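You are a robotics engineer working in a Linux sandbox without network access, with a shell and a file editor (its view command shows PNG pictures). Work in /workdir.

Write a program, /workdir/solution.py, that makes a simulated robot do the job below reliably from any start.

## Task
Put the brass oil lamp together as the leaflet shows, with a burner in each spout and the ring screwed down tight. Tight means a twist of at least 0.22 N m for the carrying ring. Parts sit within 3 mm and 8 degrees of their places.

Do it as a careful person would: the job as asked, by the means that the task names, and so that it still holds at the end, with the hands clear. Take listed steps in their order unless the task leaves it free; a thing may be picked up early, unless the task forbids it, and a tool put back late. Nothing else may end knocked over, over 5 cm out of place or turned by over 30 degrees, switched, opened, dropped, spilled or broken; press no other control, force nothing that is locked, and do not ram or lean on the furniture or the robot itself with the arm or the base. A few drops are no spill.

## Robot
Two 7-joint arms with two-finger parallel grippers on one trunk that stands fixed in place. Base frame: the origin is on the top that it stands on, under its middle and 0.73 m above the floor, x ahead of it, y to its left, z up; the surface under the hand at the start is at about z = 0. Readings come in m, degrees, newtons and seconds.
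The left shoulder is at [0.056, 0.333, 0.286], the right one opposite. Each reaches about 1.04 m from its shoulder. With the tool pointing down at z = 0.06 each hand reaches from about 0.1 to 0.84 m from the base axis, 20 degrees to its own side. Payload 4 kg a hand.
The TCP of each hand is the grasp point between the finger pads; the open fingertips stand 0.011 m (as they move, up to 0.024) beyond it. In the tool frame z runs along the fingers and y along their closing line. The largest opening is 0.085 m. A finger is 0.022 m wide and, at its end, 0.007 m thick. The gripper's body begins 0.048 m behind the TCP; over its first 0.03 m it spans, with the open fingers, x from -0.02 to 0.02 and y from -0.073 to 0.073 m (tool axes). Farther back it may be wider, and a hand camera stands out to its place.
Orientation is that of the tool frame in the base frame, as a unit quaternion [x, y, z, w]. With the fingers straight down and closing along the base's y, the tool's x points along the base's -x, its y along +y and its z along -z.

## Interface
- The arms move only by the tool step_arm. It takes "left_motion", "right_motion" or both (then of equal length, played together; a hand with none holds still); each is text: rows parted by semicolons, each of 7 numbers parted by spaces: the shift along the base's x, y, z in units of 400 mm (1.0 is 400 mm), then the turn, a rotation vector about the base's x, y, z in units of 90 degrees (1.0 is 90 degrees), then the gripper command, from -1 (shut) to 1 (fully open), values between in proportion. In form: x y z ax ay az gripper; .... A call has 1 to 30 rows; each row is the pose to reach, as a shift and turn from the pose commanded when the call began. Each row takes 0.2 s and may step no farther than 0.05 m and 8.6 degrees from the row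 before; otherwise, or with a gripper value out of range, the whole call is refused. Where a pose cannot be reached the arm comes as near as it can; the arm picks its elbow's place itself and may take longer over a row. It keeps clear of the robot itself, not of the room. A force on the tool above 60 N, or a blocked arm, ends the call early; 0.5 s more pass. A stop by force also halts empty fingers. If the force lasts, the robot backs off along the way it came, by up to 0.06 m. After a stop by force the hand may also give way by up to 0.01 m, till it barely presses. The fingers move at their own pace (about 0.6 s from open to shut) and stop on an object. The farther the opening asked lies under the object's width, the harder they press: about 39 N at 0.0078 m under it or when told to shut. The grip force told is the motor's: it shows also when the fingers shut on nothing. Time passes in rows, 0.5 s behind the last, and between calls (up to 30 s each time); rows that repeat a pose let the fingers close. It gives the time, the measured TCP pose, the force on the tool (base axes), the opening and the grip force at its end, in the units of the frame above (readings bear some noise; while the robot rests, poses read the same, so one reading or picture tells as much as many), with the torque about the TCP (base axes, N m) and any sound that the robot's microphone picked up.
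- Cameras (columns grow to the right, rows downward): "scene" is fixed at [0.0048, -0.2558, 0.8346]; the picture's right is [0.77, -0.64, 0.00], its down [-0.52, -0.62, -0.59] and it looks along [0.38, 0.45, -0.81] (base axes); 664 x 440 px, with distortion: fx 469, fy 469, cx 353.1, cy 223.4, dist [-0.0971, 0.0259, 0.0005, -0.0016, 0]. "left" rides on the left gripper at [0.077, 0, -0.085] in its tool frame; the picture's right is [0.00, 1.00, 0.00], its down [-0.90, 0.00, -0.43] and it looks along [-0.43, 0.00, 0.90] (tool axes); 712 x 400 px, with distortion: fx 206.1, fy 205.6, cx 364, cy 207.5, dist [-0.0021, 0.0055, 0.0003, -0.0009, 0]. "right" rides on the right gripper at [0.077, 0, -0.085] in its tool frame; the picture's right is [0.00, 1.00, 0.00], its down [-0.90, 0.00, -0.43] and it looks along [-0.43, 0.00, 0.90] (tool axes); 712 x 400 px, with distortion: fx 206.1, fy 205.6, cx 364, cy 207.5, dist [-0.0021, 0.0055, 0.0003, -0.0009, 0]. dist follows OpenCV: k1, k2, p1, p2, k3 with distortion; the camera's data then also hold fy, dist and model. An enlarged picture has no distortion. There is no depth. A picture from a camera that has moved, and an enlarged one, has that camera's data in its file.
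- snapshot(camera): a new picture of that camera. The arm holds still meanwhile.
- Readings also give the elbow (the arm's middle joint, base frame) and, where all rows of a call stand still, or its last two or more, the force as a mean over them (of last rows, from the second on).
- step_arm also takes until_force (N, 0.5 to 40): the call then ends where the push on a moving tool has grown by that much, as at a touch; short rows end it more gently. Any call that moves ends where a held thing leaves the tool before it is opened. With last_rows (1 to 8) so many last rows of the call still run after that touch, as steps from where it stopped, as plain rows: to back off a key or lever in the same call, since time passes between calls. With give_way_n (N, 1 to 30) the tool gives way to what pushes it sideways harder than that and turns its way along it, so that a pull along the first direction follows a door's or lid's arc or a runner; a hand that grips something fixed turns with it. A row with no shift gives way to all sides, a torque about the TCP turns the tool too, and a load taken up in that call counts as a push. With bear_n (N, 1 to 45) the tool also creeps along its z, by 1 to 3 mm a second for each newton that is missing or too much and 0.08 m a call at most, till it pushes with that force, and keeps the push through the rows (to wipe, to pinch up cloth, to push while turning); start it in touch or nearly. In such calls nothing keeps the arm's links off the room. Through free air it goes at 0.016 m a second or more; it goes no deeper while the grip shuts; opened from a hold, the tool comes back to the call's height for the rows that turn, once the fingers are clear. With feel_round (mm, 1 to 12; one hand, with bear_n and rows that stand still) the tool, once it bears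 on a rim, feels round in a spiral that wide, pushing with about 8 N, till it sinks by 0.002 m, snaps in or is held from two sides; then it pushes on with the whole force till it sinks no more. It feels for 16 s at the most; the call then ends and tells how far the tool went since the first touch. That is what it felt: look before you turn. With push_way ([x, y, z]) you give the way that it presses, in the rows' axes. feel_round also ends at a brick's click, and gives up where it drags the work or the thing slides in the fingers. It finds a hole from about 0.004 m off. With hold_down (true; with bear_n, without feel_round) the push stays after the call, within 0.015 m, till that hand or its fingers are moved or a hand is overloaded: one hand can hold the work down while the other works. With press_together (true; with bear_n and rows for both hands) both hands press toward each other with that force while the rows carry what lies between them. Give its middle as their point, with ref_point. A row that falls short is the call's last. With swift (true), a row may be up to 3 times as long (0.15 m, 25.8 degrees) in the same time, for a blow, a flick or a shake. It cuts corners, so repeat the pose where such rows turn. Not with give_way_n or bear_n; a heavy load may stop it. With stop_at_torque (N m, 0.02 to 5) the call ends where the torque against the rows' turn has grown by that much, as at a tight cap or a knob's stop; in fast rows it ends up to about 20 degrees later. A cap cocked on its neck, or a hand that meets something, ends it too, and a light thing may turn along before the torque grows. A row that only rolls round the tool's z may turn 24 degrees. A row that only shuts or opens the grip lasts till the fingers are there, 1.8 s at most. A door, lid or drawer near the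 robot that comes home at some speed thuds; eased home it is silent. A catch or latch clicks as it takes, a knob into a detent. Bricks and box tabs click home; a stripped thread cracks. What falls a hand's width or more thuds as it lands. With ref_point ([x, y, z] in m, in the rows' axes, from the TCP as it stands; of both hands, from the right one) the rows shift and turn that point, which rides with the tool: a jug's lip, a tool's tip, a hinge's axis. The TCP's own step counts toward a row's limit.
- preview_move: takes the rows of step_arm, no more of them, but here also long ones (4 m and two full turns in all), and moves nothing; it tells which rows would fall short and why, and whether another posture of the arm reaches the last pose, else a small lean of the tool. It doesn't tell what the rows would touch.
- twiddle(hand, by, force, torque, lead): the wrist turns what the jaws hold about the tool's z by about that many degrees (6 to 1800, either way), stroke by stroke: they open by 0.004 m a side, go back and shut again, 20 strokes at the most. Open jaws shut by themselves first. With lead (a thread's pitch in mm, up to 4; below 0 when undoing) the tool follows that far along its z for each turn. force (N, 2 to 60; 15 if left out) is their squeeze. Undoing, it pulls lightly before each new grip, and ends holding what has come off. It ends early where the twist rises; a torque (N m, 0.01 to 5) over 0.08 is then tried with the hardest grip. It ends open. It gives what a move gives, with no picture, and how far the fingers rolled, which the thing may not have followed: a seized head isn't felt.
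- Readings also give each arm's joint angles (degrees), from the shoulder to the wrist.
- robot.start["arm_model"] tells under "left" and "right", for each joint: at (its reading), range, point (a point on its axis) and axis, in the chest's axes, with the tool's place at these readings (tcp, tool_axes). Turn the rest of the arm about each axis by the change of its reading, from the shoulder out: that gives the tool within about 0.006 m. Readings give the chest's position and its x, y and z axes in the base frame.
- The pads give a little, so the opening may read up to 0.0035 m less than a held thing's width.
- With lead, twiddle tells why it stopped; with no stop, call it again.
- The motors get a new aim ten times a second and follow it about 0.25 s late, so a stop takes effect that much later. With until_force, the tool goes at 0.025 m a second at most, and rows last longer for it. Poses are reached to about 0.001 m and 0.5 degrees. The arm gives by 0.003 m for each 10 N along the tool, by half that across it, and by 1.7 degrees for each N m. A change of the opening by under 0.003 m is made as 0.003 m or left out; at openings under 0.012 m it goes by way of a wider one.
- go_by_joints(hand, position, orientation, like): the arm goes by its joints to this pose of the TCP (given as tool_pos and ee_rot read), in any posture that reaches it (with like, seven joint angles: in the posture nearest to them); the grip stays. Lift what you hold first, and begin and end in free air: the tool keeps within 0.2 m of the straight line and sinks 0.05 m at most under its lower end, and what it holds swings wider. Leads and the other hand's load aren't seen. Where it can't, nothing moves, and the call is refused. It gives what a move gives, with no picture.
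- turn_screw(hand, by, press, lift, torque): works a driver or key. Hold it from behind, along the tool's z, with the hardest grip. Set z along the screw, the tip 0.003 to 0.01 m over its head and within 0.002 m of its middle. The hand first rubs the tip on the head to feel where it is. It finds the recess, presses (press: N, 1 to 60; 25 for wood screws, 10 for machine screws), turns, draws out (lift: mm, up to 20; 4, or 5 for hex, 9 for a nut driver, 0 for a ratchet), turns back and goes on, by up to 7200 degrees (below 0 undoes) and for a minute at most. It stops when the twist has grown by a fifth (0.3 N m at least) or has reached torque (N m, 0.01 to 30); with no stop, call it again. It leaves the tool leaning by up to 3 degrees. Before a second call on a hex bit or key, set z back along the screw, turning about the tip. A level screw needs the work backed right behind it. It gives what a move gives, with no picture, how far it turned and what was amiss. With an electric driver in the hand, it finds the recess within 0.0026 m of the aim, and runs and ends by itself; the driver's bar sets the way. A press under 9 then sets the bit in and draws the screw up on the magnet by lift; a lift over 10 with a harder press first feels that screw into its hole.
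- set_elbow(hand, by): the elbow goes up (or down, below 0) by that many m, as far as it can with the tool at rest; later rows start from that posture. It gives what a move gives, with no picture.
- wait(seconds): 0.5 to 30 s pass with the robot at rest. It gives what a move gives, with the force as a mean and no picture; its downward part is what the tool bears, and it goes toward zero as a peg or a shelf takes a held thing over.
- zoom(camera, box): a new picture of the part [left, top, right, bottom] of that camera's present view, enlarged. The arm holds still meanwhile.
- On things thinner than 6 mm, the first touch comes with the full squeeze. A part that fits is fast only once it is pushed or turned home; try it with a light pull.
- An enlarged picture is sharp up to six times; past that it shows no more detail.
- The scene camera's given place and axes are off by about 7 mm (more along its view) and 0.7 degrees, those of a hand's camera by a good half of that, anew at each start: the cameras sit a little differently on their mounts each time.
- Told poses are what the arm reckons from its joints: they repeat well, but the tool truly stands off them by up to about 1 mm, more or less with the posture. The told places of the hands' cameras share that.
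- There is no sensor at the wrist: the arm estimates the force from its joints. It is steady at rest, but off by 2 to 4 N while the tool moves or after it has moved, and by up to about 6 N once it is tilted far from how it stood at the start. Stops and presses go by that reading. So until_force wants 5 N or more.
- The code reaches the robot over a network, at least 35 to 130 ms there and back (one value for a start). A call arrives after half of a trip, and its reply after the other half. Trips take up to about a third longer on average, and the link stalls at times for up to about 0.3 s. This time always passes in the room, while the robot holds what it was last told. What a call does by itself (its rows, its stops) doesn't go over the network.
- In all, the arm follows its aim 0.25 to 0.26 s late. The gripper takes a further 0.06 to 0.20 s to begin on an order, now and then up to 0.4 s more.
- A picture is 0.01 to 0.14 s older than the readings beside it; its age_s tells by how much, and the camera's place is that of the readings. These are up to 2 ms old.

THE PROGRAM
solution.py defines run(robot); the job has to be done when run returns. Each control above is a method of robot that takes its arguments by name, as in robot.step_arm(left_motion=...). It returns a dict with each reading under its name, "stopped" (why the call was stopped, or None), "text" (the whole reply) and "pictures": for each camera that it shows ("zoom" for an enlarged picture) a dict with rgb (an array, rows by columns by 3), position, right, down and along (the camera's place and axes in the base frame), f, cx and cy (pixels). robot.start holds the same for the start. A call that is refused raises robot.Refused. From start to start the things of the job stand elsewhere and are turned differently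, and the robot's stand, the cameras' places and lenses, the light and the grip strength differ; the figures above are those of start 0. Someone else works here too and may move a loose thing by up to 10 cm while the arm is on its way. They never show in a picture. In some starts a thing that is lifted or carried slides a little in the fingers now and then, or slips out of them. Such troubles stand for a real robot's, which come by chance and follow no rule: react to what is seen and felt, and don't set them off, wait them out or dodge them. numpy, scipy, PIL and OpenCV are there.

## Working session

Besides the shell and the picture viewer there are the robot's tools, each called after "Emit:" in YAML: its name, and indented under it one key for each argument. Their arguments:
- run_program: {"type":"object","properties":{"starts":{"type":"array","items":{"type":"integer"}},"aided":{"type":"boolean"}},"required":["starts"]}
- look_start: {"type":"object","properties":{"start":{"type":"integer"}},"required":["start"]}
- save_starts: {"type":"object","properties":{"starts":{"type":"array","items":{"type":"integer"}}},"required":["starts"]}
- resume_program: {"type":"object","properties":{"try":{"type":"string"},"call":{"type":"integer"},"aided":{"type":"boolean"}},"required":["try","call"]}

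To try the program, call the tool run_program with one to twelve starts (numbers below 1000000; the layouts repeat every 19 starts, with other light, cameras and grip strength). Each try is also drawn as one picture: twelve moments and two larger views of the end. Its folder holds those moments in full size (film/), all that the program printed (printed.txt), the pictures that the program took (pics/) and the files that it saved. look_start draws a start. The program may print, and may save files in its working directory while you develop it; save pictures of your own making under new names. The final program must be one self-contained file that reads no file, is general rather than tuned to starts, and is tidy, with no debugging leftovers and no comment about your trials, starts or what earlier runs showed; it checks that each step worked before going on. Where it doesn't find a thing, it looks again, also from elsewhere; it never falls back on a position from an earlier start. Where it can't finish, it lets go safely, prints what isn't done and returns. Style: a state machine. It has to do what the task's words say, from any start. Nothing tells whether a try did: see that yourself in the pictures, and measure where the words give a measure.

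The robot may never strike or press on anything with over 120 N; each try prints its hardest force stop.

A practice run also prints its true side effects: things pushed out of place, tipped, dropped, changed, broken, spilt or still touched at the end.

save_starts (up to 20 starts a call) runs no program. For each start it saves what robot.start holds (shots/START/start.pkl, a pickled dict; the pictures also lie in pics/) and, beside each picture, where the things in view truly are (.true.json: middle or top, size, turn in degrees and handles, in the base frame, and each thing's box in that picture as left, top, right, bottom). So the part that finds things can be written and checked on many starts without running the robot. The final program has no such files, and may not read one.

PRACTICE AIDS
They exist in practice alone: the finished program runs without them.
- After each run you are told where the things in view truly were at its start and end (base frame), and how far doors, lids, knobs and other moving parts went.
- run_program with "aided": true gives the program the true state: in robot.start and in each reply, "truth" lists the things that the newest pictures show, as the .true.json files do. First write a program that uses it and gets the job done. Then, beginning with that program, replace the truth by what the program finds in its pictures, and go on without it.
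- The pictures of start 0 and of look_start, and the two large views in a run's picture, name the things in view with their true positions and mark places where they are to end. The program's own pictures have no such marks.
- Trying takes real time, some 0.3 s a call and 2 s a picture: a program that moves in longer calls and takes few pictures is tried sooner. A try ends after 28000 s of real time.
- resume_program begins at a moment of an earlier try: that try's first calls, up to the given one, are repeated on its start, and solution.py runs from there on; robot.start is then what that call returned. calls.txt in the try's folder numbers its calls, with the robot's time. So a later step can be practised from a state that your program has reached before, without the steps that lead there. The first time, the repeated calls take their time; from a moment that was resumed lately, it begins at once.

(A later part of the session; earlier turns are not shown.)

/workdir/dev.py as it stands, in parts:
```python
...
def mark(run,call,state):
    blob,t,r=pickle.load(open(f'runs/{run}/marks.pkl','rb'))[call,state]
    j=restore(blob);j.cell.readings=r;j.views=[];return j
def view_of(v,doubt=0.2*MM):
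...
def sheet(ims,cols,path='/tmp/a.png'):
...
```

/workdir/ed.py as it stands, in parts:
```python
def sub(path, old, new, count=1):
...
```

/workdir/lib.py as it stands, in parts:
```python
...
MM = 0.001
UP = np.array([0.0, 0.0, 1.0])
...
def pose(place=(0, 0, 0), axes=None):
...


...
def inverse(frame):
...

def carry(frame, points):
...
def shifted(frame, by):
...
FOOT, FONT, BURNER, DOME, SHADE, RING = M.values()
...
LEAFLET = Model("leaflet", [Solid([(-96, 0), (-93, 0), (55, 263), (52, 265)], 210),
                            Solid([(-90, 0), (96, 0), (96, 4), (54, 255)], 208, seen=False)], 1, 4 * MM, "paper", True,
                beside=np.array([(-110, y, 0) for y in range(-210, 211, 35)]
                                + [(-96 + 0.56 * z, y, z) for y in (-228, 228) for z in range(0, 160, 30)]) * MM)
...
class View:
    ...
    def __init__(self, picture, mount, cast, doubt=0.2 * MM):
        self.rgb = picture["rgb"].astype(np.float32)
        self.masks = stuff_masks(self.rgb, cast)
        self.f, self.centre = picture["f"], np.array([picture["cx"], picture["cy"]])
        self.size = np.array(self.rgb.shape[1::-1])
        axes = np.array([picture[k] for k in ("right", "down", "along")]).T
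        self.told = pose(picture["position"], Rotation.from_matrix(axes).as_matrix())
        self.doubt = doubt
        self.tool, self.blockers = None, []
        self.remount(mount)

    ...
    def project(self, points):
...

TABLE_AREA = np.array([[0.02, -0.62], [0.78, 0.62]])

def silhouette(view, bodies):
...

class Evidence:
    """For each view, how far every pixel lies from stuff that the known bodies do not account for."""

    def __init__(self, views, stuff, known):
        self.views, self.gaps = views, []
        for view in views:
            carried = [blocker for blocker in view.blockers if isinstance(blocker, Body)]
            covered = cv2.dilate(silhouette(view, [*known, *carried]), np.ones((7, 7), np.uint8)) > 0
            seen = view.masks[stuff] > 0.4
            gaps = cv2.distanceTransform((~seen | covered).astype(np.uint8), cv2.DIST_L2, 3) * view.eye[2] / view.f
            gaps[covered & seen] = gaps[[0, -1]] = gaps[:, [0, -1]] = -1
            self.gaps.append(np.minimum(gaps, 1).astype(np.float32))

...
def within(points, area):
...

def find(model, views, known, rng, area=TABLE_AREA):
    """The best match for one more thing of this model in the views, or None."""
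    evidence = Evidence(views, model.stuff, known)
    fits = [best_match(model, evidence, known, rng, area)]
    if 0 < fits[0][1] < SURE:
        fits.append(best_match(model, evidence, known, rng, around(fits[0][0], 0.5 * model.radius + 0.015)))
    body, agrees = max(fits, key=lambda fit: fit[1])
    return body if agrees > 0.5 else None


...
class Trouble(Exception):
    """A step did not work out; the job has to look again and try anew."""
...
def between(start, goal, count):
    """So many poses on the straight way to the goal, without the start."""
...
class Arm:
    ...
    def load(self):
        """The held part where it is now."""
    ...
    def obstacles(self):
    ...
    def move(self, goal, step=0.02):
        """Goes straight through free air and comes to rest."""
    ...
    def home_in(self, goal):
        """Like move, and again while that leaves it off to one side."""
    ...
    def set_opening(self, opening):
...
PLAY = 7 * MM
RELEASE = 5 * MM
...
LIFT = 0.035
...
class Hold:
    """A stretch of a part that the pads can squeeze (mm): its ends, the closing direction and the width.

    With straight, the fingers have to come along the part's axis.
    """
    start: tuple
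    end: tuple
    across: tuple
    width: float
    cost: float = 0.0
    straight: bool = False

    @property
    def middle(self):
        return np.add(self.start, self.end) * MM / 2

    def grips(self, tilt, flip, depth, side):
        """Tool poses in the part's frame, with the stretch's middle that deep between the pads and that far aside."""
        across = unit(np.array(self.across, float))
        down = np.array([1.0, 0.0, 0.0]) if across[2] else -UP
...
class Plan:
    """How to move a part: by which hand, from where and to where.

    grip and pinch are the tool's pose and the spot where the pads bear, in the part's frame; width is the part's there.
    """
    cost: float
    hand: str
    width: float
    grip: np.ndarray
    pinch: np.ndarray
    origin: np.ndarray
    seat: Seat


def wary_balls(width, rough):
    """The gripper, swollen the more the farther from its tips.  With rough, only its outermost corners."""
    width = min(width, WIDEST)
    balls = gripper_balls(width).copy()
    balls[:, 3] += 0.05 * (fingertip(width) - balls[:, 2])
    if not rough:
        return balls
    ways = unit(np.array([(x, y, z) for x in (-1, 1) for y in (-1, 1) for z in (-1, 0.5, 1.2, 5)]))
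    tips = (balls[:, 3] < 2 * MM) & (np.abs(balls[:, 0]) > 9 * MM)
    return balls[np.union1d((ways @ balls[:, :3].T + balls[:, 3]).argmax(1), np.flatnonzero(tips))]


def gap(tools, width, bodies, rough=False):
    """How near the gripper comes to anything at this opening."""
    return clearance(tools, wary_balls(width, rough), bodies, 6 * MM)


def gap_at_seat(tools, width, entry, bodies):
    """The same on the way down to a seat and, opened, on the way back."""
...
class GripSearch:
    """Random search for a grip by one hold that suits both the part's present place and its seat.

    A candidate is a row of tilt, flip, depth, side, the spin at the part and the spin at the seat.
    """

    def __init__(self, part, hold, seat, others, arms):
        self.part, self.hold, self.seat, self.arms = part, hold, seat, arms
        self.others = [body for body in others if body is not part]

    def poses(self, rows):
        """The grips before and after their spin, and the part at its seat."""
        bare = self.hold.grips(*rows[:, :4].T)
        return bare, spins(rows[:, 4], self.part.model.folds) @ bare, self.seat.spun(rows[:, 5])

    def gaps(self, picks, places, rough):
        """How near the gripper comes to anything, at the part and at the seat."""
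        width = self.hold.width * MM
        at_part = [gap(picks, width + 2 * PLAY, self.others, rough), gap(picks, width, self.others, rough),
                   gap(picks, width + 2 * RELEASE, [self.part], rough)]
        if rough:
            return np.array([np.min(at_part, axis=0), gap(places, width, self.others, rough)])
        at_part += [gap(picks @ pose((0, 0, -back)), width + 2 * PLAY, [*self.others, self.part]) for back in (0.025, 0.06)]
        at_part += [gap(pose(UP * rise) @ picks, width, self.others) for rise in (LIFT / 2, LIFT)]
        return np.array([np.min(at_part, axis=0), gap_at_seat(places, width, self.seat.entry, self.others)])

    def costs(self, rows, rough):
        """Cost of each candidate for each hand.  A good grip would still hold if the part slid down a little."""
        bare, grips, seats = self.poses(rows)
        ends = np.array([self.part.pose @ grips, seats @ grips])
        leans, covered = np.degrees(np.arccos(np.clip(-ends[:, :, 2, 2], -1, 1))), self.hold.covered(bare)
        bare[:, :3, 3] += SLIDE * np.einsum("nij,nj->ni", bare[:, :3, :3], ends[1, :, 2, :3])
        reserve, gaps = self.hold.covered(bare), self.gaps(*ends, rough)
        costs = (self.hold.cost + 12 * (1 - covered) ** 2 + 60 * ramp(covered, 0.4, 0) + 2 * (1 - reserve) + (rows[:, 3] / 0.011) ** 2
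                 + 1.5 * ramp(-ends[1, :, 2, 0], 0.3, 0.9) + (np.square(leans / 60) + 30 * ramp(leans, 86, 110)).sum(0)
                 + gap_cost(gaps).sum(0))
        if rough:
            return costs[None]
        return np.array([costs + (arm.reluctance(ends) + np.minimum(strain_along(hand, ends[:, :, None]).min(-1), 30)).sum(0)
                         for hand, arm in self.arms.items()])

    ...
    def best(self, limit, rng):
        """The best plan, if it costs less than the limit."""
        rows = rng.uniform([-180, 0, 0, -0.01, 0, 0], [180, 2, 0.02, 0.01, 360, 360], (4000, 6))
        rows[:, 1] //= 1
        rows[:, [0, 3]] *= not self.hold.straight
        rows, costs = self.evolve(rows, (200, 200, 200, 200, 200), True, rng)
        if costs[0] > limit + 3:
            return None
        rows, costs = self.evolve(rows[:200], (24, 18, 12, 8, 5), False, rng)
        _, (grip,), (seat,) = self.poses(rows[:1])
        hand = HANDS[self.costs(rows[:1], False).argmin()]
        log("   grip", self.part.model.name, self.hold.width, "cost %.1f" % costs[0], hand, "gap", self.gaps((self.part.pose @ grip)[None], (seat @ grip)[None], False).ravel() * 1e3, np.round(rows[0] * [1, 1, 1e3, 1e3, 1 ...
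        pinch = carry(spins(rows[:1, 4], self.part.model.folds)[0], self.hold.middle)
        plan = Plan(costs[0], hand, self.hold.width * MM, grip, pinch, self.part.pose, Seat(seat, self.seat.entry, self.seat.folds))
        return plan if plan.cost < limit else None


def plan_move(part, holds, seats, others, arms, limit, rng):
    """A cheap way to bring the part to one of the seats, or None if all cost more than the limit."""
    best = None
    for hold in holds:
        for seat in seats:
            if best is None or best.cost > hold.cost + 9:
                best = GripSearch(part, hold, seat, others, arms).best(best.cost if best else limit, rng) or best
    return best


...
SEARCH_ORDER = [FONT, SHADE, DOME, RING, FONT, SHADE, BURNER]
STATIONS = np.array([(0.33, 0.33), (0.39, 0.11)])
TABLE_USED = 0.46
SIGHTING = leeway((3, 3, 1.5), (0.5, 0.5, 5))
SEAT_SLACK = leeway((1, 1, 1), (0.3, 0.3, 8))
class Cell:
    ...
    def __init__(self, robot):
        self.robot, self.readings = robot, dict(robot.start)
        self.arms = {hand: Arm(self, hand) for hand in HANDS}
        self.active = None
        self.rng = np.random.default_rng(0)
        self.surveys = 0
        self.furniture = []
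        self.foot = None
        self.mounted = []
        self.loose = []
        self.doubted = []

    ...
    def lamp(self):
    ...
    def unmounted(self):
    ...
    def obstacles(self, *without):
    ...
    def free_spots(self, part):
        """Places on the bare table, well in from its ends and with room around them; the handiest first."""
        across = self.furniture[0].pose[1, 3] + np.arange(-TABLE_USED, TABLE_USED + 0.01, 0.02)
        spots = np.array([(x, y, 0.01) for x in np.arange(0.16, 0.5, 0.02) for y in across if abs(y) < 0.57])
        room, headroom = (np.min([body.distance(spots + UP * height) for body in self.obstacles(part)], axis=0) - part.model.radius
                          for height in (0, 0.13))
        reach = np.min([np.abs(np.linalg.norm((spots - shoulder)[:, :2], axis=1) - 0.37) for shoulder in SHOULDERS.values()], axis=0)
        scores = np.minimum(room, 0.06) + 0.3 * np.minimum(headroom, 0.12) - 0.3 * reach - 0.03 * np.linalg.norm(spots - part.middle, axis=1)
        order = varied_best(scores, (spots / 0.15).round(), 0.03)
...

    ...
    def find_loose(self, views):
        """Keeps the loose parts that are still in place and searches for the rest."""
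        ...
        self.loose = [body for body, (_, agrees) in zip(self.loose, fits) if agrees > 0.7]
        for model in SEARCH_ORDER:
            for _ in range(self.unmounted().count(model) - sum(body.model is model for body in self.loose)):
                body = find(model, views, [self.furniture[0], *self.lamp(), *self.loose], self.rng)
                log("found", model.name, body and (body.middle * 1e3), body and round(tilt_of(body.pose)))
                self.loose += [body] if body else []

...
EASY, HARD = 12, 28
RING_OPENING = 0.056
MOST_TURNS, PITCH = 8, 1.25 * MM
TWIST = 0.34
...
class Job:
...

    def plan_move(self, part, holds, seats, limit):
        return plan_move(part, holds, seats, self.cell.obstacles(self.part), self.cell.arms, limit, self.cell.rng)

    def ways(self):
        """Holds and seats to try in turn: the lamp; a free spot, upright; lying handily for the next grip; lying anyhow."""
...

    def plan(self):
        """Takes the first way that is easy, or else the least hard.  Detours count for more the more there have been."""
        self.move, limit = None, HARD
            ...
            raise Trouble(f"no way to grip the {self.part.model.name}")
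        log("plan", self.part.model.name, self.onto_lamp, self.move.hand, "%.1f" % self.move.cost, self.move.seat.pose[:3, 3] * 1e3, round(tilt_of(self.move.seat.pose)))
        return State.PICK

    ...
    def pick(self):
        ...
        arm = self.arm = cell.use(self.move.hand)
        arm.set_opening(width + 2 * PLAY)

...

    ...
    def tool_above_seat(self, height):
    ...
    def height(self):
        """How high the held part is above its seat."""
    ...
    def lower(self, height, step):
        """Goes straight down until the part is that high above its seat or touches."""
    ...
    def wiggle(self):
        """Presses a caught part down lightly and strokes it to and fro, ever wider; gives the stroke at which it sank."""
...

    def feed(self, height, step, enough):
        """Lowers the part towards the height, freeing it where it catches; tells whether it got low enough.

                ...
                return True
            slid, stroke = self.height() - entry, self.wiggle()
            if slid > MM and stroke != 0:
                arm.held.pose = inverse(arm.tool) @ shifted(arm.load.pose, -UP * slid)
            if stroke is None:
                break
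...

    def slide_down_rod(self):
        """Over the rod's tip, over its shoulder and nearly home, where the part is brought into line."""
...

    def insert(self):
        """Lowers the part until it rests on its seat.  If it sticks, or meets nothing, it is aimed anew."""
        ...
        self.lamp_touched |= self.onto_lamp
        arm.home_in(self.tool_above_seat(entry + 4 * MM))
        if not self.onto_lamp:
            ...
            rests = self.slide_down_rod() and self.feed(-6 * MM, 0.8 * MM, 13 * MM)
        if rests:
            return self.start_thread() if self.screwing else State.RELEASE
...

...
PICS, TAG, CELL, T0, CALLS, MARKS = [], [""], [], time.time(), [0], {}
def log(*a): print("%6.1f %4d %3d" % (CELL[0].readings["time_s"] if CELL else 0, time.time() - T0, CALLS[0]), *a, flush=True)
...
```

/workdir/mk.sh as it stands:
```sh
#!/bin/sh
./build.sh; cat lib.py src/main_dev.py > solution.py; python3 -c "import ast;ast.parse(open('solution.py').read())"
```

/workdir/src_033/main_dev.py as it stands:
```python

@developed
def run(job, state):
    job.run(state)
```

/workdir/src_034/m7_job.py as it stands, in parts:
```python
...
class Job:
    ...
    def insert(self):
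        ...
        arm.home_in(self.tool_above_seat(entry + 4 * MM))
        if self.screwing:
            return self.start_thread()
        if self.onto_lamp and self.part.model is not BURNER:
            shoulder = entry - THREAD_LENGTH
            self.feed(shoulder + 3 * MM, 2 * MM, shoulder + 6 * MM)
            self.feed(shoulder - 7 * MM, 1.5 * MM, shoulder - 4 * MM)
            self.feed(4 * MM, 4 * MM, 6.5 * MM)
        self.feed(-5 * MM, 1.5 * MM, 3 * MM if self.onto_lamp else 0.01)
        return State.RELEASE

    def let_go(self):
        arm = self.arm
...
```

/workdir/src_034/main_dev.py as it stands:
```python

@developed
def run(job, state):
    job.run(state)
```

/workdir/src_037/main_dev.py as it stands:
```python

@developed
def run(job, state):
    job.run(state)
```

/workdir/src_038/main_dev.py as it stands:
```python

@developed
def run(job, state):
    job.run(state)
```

```bash
cd /workdir; export PYTHONPATH=$PYTHONPATH:/workdir; cp -r src src_039; cat > /tmp/e.py <<'E'
from ed import *
# ring gauge
sub('m7','''    def insert(self):''','''    def set_on_thread(self):
        """Feels for the rod's tip with the ring's rim; tells whether the ring then went down over it as far as it should."""
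        arm, entry = self.arm, self.move.seat.entry
        arm.move(self.tool_above_seat(entry + 5 * MM) @ pose((0, RIM, 0)))
        self.lower(entry - 9 * MM, 0.8 * MM)
        if self.height() < entry - 7.5 * MM:
            return False
        self.felt_at(entry)
        arm.move(shifted(arm.tool, UP * 3 * MM))
        arm.home_in(self.tool_above_seat(entry + 3 * MM))
        for _ in range(3):
            self.lower(entry - 12 * MM, 0.8 * MM)
            if self.height() < entry - 3.5 * MM or self.wiggle() is None:
                break
        return entry - 10 * MM < self.height() < entry - 3.5 * MM

    def insert(self):''')
between('m7','''        arm.home_in(self.tool_above_seat(entry + 4 * MM))''','''        if rests:''','''        if self.screwing:
            rests = self.set_on_thread()
        else:
            arm.home_in(self.tool_above_seat(entry + 4 * MM))
            if not self.onto_lamp:
                rests = self.feed(-9 * MM, 1.2 * MM, 12 * MM) and self.height() > -7 * MM
            elif self.part.model is BURNER:
                rests = self.feed(-6 * MM, 0.8 * MM, entry + (self.tries - 4.5) * MM) and self.height() > -4 * MM
            else:
                rests = self.slide_down_rod() and self.feed(-6 * MM, 0.8 * MM, 13 * MM)
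''')
sub('m7','''            slid, stroke = self.height() - entry, self.wiggle()
            if slid > MM and stroke != 0:
                arm.held.pose = inverse(arm.tool) @ shifted(arm.load.pose, -UP * slid)
''','''            slid, stroke = self.height() - entry, self.wiggle()
            if slid > MM and stroke != 0:
                self.note_slide(slid)
''')
sub('m7','''        self.felt_at(entry)
''','''        log("   gauge %.1f" % ((self.height() - entry) * 1e3))
        self.note_slide(self.height() - entry)
''')
sub('m7','''    def feed(self, height, step, enough):''','''    def note_slide(self, slid):
        """A touch has shown that the part hangs that much lower in the fingers than was thought."""
        self.arm.held.pose = inverse(self.arm.tool) @ shifted(self.arm.load.pose, -UP * slid)

    def feed(self, height, step, enough):''')
sub('m7','RING_OPENING = 0.056\n','RING_OPENING, RIM = 0.056, 7.6 * MM\n')
# blank paper
sub('m3','''        self.tool, self.blockers = None, []
''','''        self.tool, self.blockers, self.blank = None, [], np.False_
''')
sub('m3','''class Evidence:''','''def mark_blank(views, leaflet, blank):
    """Adds to a map of the leaflet's lowest strip where it is blank, and marks that in the views: brass there is real."""
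    rows, columns = blank.shape
    flat = np.float32([(0, 0), (columns, 0), (columns, rows), (0, rows)])
    warps = [cv2.getPerspectiveTransform(flat, np.float32(view.project(carry(leaflet.pose, LEAFLET_STRIP)))) for view in views]
    for view, warp in zip(views, warps):
        paper = cv2.warpPerspective(view.masks["paper"], warp, (columns, rows), flags=cv2.WARP_INVERSE_MAP)
        blank |= cv2.erode(paper, np.ones((5, 5), np.uint8)) > 0.3
    for view, warp in zip(views, warps):
        view.blank = cv2.warpPerspective(blank.astype(np.uint8), warp, view.size.tolist()) > 0


class Evidence:''')
sub('m3','''            carried = [blocker for blocker in view.blockers if isinstance(blocker, Body)]
            covered = cv2.dilate(silhouette(view, [*known, *carried]), np.ones((7, 7), np.uint8)) > 0
''','''            printed = [body for body in known if body.model is LEAFLET]
            solid = [body for body in (*known, *view.blockers) if isinstance(body, Body) and body not in printed]
            covered = cv2.dilate(silhouette(view, printed) * ~view.blank | silhouette(view, solid), np.ones((7, 7), np.uint8)) > 0
''')
sub('m2','MAST = ','LEAFLET_STRIP = np.array([(-96, -210, 0), (-96, 210, 0), (-57, 210, 70), (-57, -210, 70)]) * MM\nMAST = ')
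sub('m3','return body if agrees > 0.5 else None','return body if agrees > 0.5 and within(body.middle, area) else None')
sub('m3','TABLE_AREA = np.array([[0.02, -0.62], [0.78, 0.62]])','WITHIN_REACH = np.array([[0.02, -0.62], [0.78, 0.62]])')
sub('m3','area=TABLE_AREA','area=WITHIN_REACH')
sub('m6','''        self.furniture = []
''','''        self.furniture, self.blank = [], np.zeros((80, 420), bool)
''')
sub('m6','''        for model in SEARCH_ORDER:
            for _ in range(self.unmounted().count(model) - sum(body.model is model for body in self.loose)):
                body = find(model, views, [self.furniture[0], *self.lamp(), *self.loose], self.rng)
''','''        leaflet = self.furniture[0]
        mark_blank(views, leaflet, self.blank)
        table = np.array([(0, -TABLE_HALF), (leaflet.pose[0, 3] + 0.1, TABLE_HALF)]) + (0, leaflet.pose[1, 3])
        for model in SEARCH_ORDER:
            for _ in range(self.unmounted().count(model) - sum(body.model is model for body in self.loose)):
                body = find(model, views, [leaflet, *self.lamp(), *self.loose], self.rng, table)
''')
sub('m6','TABLE_USED = 0.46\n','TABLE_HALF = 0.59\n')
sub('m6','np.arange(-TABLE_USED, TABLE_USED + 0.01, 0.02)','np.linspace(-1, 1, 47) * (TABLE_HALF - 0.13)')
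E
python /tmp/e.py; ./mk.sh; cat > /tmp/b36.py <<'E'
from dev import *
import lib,time
run='039_start36'
V=load(run);P=[v for v in V if v['name']=='SURVEY' and v['rgb'].shape[1]>1000]
K=[k for k in pickle.load(open(f'runs/{run}/marks.pkl','rb')) if k[1]=='CHOOSE' and k[0]>490]
j=mark(run,*K[0]);c=j.cell;c.blank=np.zeros((80,420),bool);lib.CELL[:]=[c]
mk=lambda P:[view_of(dict(v,mount=c.arms[v['hand']].mount),1.2*MM) for v in P]
mark_blank(mk(P[:4]),c.furniture[0],c.blank)
for k in range(4,44,4):
    views=mk(P[k:k+4]);c.loose=[];c.find_loose(views)
    if k==4:
        E=Evidence(views,'brass',[c.furniture[0],*c.lamp()]);ims=[]
        for w,g in zip(views,E.gaps):
            im=w.rgb.astype('u1').copy();im[g==0]=(255,0,0);im[g<0]//=2;ims.append(cv2.resize(im,(700,388),interpolation=cv2.INTER_AREA))
        sheet(ims+[np.repeat(c.blank[::-1,::-1,None],3,2).astype('u1')*255],2)
E
python /tmp/b36.py
```

```text
1015.4    3   0 found ring [ 519.78 -219.21   30.63] 79
1015.4    4   0 found ring [ 520.03 -219.12   30.8 ] 79
1015.4    7   0 found ring [ 519.78 -219.02   30.96] 79
1015.4   10   0 found ring [ 519.09 -216.97   24.22] 135
1015.4   14   0 found ring [ 518.97 -219.3    30.08] 81
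1015.4   17   0 found ring [ 519.64 -219.28   29.95] 79
1015.4   20   0 found ring [ 519.26 -216.78   24.83] 104
1015.4   24   0 found ring [ 515.39 -213.13   27.44] 32
1015.4   26   0 found ring [ 519.75 -219.16   30.37] 79
1015.4   29   0 found ring [ 519.83 -218.96   30.9 ] 79
```

View /tmp/a.png

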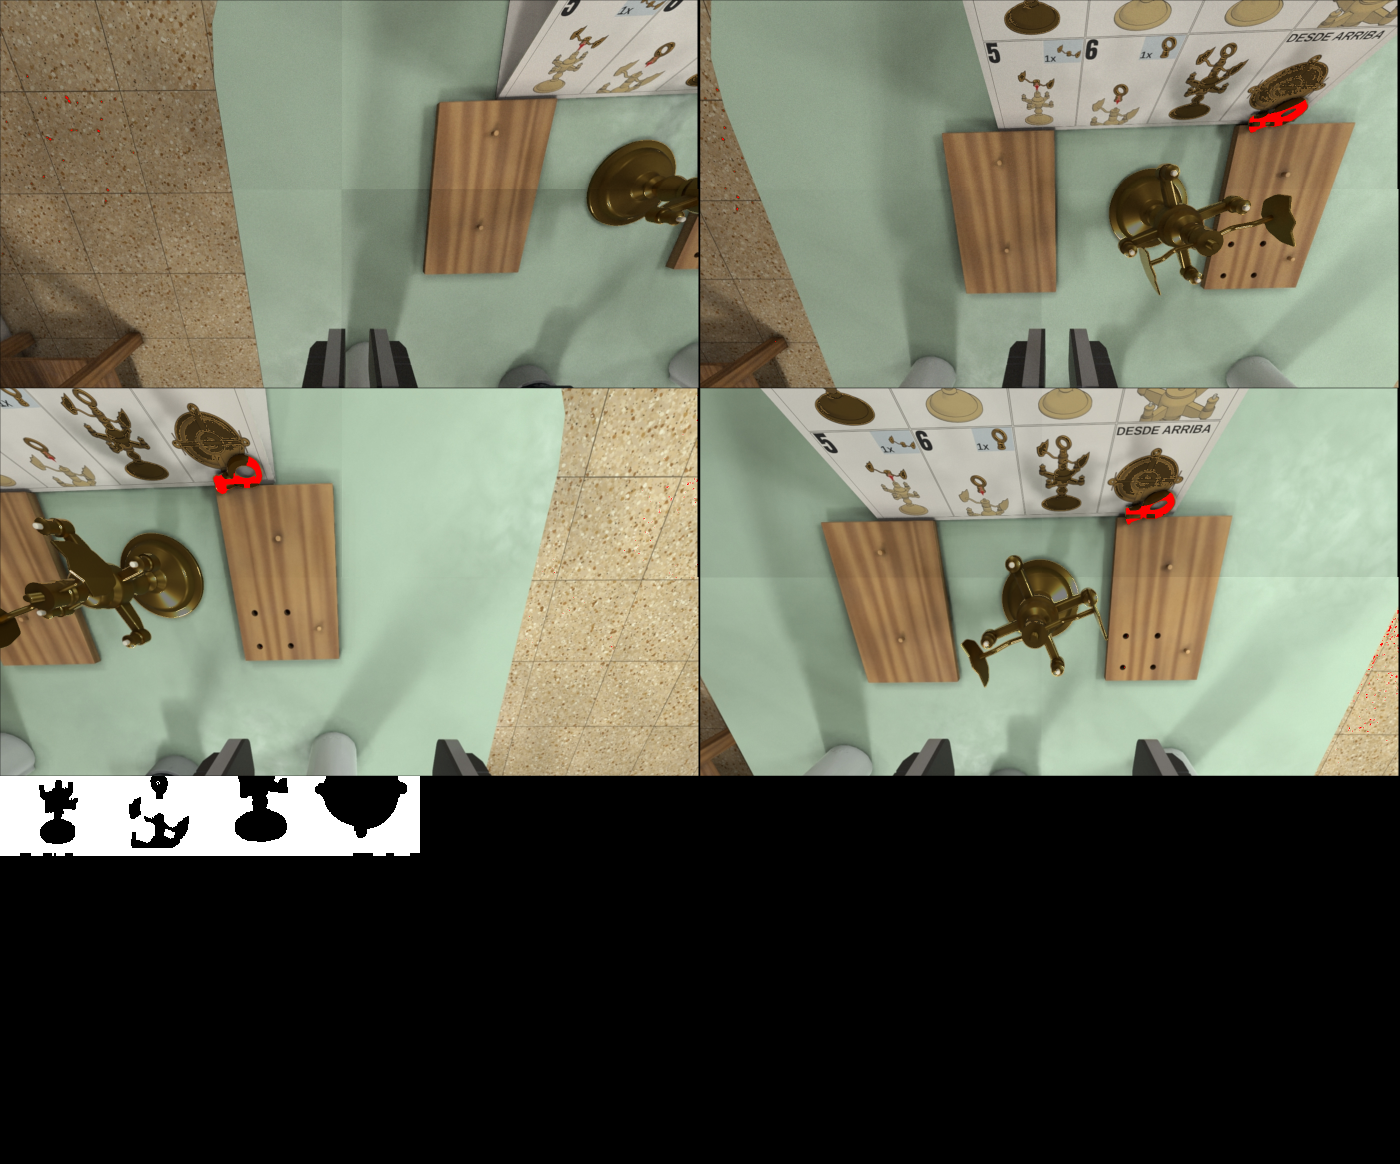

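```bash
cd /workdir; export PYTHONPATH=$PYTHONPATH:/workdir; cat > /tmp/e.py <<'E'
from ed import *
sub('m5','def wary_balls(width, rough):','def wary_balls(width, rough, caution):')
sub('m5','balls[:, 3] += 0.05 * (fingertip','balls[:, 3] += 0.05 * caution * (fingertip')
sub('m5','def gap(tools, width, bodies, rough=False):','def gap(tools, width, bodies, rough=False, caution=1.0):')
sub('m5','wary_balls(width, rough), bodies','wary_balls(width, rough, caution), bodies')
sub('m5','''    A candidate is a row of tilt, flip, depth, side, the spin at the part and the spin at the seat.
    """

    def __init__(self, part, hold, seat, others, arms):
        self.part, self.hold, self.seat, self.arms = part, hold, seat, arms
''','''    A candidate is a row of tilt, flip, depth, side, the spin at the part and the spin at the seat.
    caution scales the margins that the gripper keeps on its way to the part.
    """

    def __init__(self, part, hold, seat, others, arms, caution):
        self.part, self.hold, self.seat, self.arms, self.caution = part, hold, seat, arms, caution
        self.width, self.play = hold.width * MM, PLAY * caution
''')
between('m5','''        width = self.hold.width * MM
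        at_part''','''    def costs(self, rows, rough):''','''        shut, wide = self.width, self.width + 2 * self.play
        checks = [(picks, wide, self.others), (picks, shut, self.others), (picks, shut + 2 * min(RELEASE, self.play), [self.part])]
        if not rough:
            checks += [(picks @ pose((0, 0, -back)), wide, [*self.others, self.part]) for back in (0.025, 0.06)]
            checks += [(pose(UP * rise) @ picks, shut, self.others) for rise in (LIFT / 2, LIFT)]
        at_seat = gap(places, shut, self.others, rough) if rough else gap_at_seat(places, shut, self.seat.entry, self.others)
        return np.array([np.min([gap(*check, rough, self.caution) for check in checks], axis=0), at_seat])

''')
sub('m5','Plan(costs[0], hand, self.hold.width * MM, grip,','Plan(costs[0], hand, self.width, self.play, grip,')
sub('m5','''    width: float
    grip: np.ndarray
''','''    width: float
    play: float
    grip: np.ndarray
''')
sub('m5','''    grip and pinch are the tool's pose and the spot where the pads bear, in the part's frame; width is the part's there.''','''    grip and pinch are the tool's pose and the spot where the pads bear, in the part's frame.
    width is the part's there, and play the room on either side as the fingers come.''')
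sub('m5','def plan_move(part, holds, seats, others, arms, limit, rng):','def plan_move(part, holds, seats, others, arms, limit, caution, rng):')
sub('m5','GripSearch(part, hold, seat, others, arms)','GripSearch(part, hold, seat, others, arms, caution)')
sub('m7','''    def plan_move(self, part, holds, seats, limit):
        return plan_move(part, holds, seats, self.cell.obstacles(self.part), self.cell.arms, limit, self.cell.rng)''','''    def plan_move(self, part, holds, seats, limit, caution=1.0):
        return plan_move(part, holds, seats, self.cell.obstacles(self.part), self.cell.arms, limit, caution, self.cell.rng)''')
between('m7','''    def plan(self):''','''        log("plan"''','''    def best_way(self, caution):
        """Takes the first way that is easy, or else the least hard.  Detours count for more the more there have been."""
        self.move, limit = None, HARD
        for k, (holds, seats) in enumerate(self.ways()):
            detour = 5 * (k + 2 * self.detours) if self.move else 0
            move = self.plan_move(self.part, holds, seats, limit - detour, caution) if limit > detour else None
            if move:
                self.move, self.onto_lamp, limit = move, k == 0, move.cost
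            if limit < EASY:
                break
        return self.move

    def plan(self):
        """For a part that lies hemmed in, the margins are narrowed."""
        if not any(self.best_way(caution) for caution in (1, 0.55, 0.3)):
            raise Trouble(f"no way to grip the {self.part.model.name}")
''')
sub('m7','arm.set_opening(width + 2 * PLAY)','arm.set_opening(width + 2 * self.move.play)')
E
python /tmp/e.py; ./mk.sh; cat > /tmp/p31.py <<'E'
from dev import *
import lib,time,sys
real=lib.log
lib.log=lambda *a: real(*a) if a[0]=='plan' or (a[0]=='   grip' and float(a[3][5:])<28) else None
if sys.argv[1]=='31':
    run='039_start31';K=[k for k in pickle.load(open(f'runs/{run}/marks.pkl','rb')) if k[1]=='PLAN' and k[0]>550]
    j=mark(run,*K[0]);lib.CELL[:]=[j.cell]
else:
    run='039_start36';V=load(run);P=[v for v in V if v['name']=='SURVEY' and v['rgb'].shape[1]>1000]
    K=[k for k in pickle.load(open(f'runs/{run}/marks.pkl','rb')) if k[1]=='CHOOSE' and k[0]>490]
    j=mark(run,*K[0]);c=j.cell;c.blank=np.zeros((80,420),bool);lib.CELL[:]=[c]
    c.find_loose([view_of(dict(v,mount=c.arms[v['hand']].mount),1.2*MM) for v in P[4:8]]);j.part=c.loose[0]
t=time.time();j.plan();print(time.time()-t,j.move.play,j.move.width,(j.part.pose@j.move.grip)[:3])
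E
python /tmp/p31.py 31 > /tmp/o1 2>&1 & python /tmp/p31.py 36 2>&1 | tail -12; wait; tail -14 /tmp/o1
```

```text
Traceback (most recent call last):
  File "/tmp/p31.py", line 12, in <module>
    c.find_loose([view_of(dict(v,mount=c.arms[v['hand']].mount),1.2*MM) for v in P[4:8]]);j.part=c.loose[0]
                                                                                                 ~~~~~~~^^^
IndexError: list index out of range
1070.2   12   0    grip ring 8 cost 9.4 left gap [3.69 1.91] [-69.   1.   4.   1. 128.  44.] cover 0.78
1070.2   15   0    grip ring 8 cost 11.6 left gap [3.83 1.45] [-55.   0.   3.   1. 102.  30.] cover 0.56
1070.2   39   0    grip ring 8 cost 9.3 left gap [3.69 1.86] [-69.   1.   4.   0. 232.  50.] cover 0.79
1070.2   42   0    grip ring 8 cost 11.6 left gap [3.8  1.27] [55.  1.  3.  1. 31. 27.] cover 0.59
1070.2   67   0    grip ring 8 cost 10.8 left gap [3.4  1.73] [ 61.   1.   3.  -0. -36. 141.] cover 0.60
1070.2   70   0    grip ring 8 cost 11.6 left gap [3.72 1.12] [ 56.   1.   4.   1.  19. 157.] cover 0.63
1070.2   72   0    grip ring 64 cost 23.8 left gap [0.9 6. ] [-41.   0.   1.   6.  99. 127.] cover 0.39
1070.2   74   0 plan ring False left 23.8 [348.32 519.33   9.89] 82
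74.36848330497742 0.0021 0.064 [[-0.97  0.13 -0.18  0.5 ]
 [ 0.1   0.98  0.16  0.12]
 [ 0.2   0.14 -0.97  0.03]]
```

```bash
cd /workdir && ls && wc -l src/*.py && ./mk.sh && cat resume.txt 2>/dev/null; ls runs | tail -20
```

```text
build.sh
bundle.py
dev.py
ed.py
fake.py
ikfit.py
lg
lib.py
lib_old.py
mk.sh
mont.py
p1.py
p2.py
p3.py
p4.py
p5.py
p6.py
pics
rect.py
resume.txt
runs
shapefit.py
shots
solution.py
src
src_030
src_033
src_034
src_037
src_038
src_039
start0
t1.py
t10.py
t11.py
t12.py
t13.py
t14.py
t2.py
t3.py
t4.py
t5.py
t6.py
t7.py
t8.py
t9.py
tab.py
tplan.py
tr.py
tsearch.py
vw.py
    23 src/e1.py
    27 src/e2.py
    14 src/e3.py
    35 src/e4.py
    18 src/e5.py
    29 src/e6.py
    36 src/e7.py
    25 src/e8.py
    31 src/e9.py
   101 src/exp_base.py
   289 src/m1_geometry.py
    66 src/m2_models.py
   405 src/m3_vision.py
   567 src/m4_arms.py
   219 src/m5_grips.py
   287 src/m6_cell.py
   511 src/m7_job.py
    64 src/m9_dev.py
     4 src/main_dev.py
    21 src/x1.py
    20 src/x2.py
    35 src/x3.py
    28 src/x4.py
    15 src/x5.py
    37 src/x6.py
  2907 total
034_start7 83 INSERT
037_start33
037_start34
037_start35
037_start37
038_start19
038_start20
038_start21
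038_start22
038_start23
038_start25
038_start27
038_start29
039_start30
039_start31
039_start36
039_start41
039_start42
039_start45
039_start47
039_start53
```

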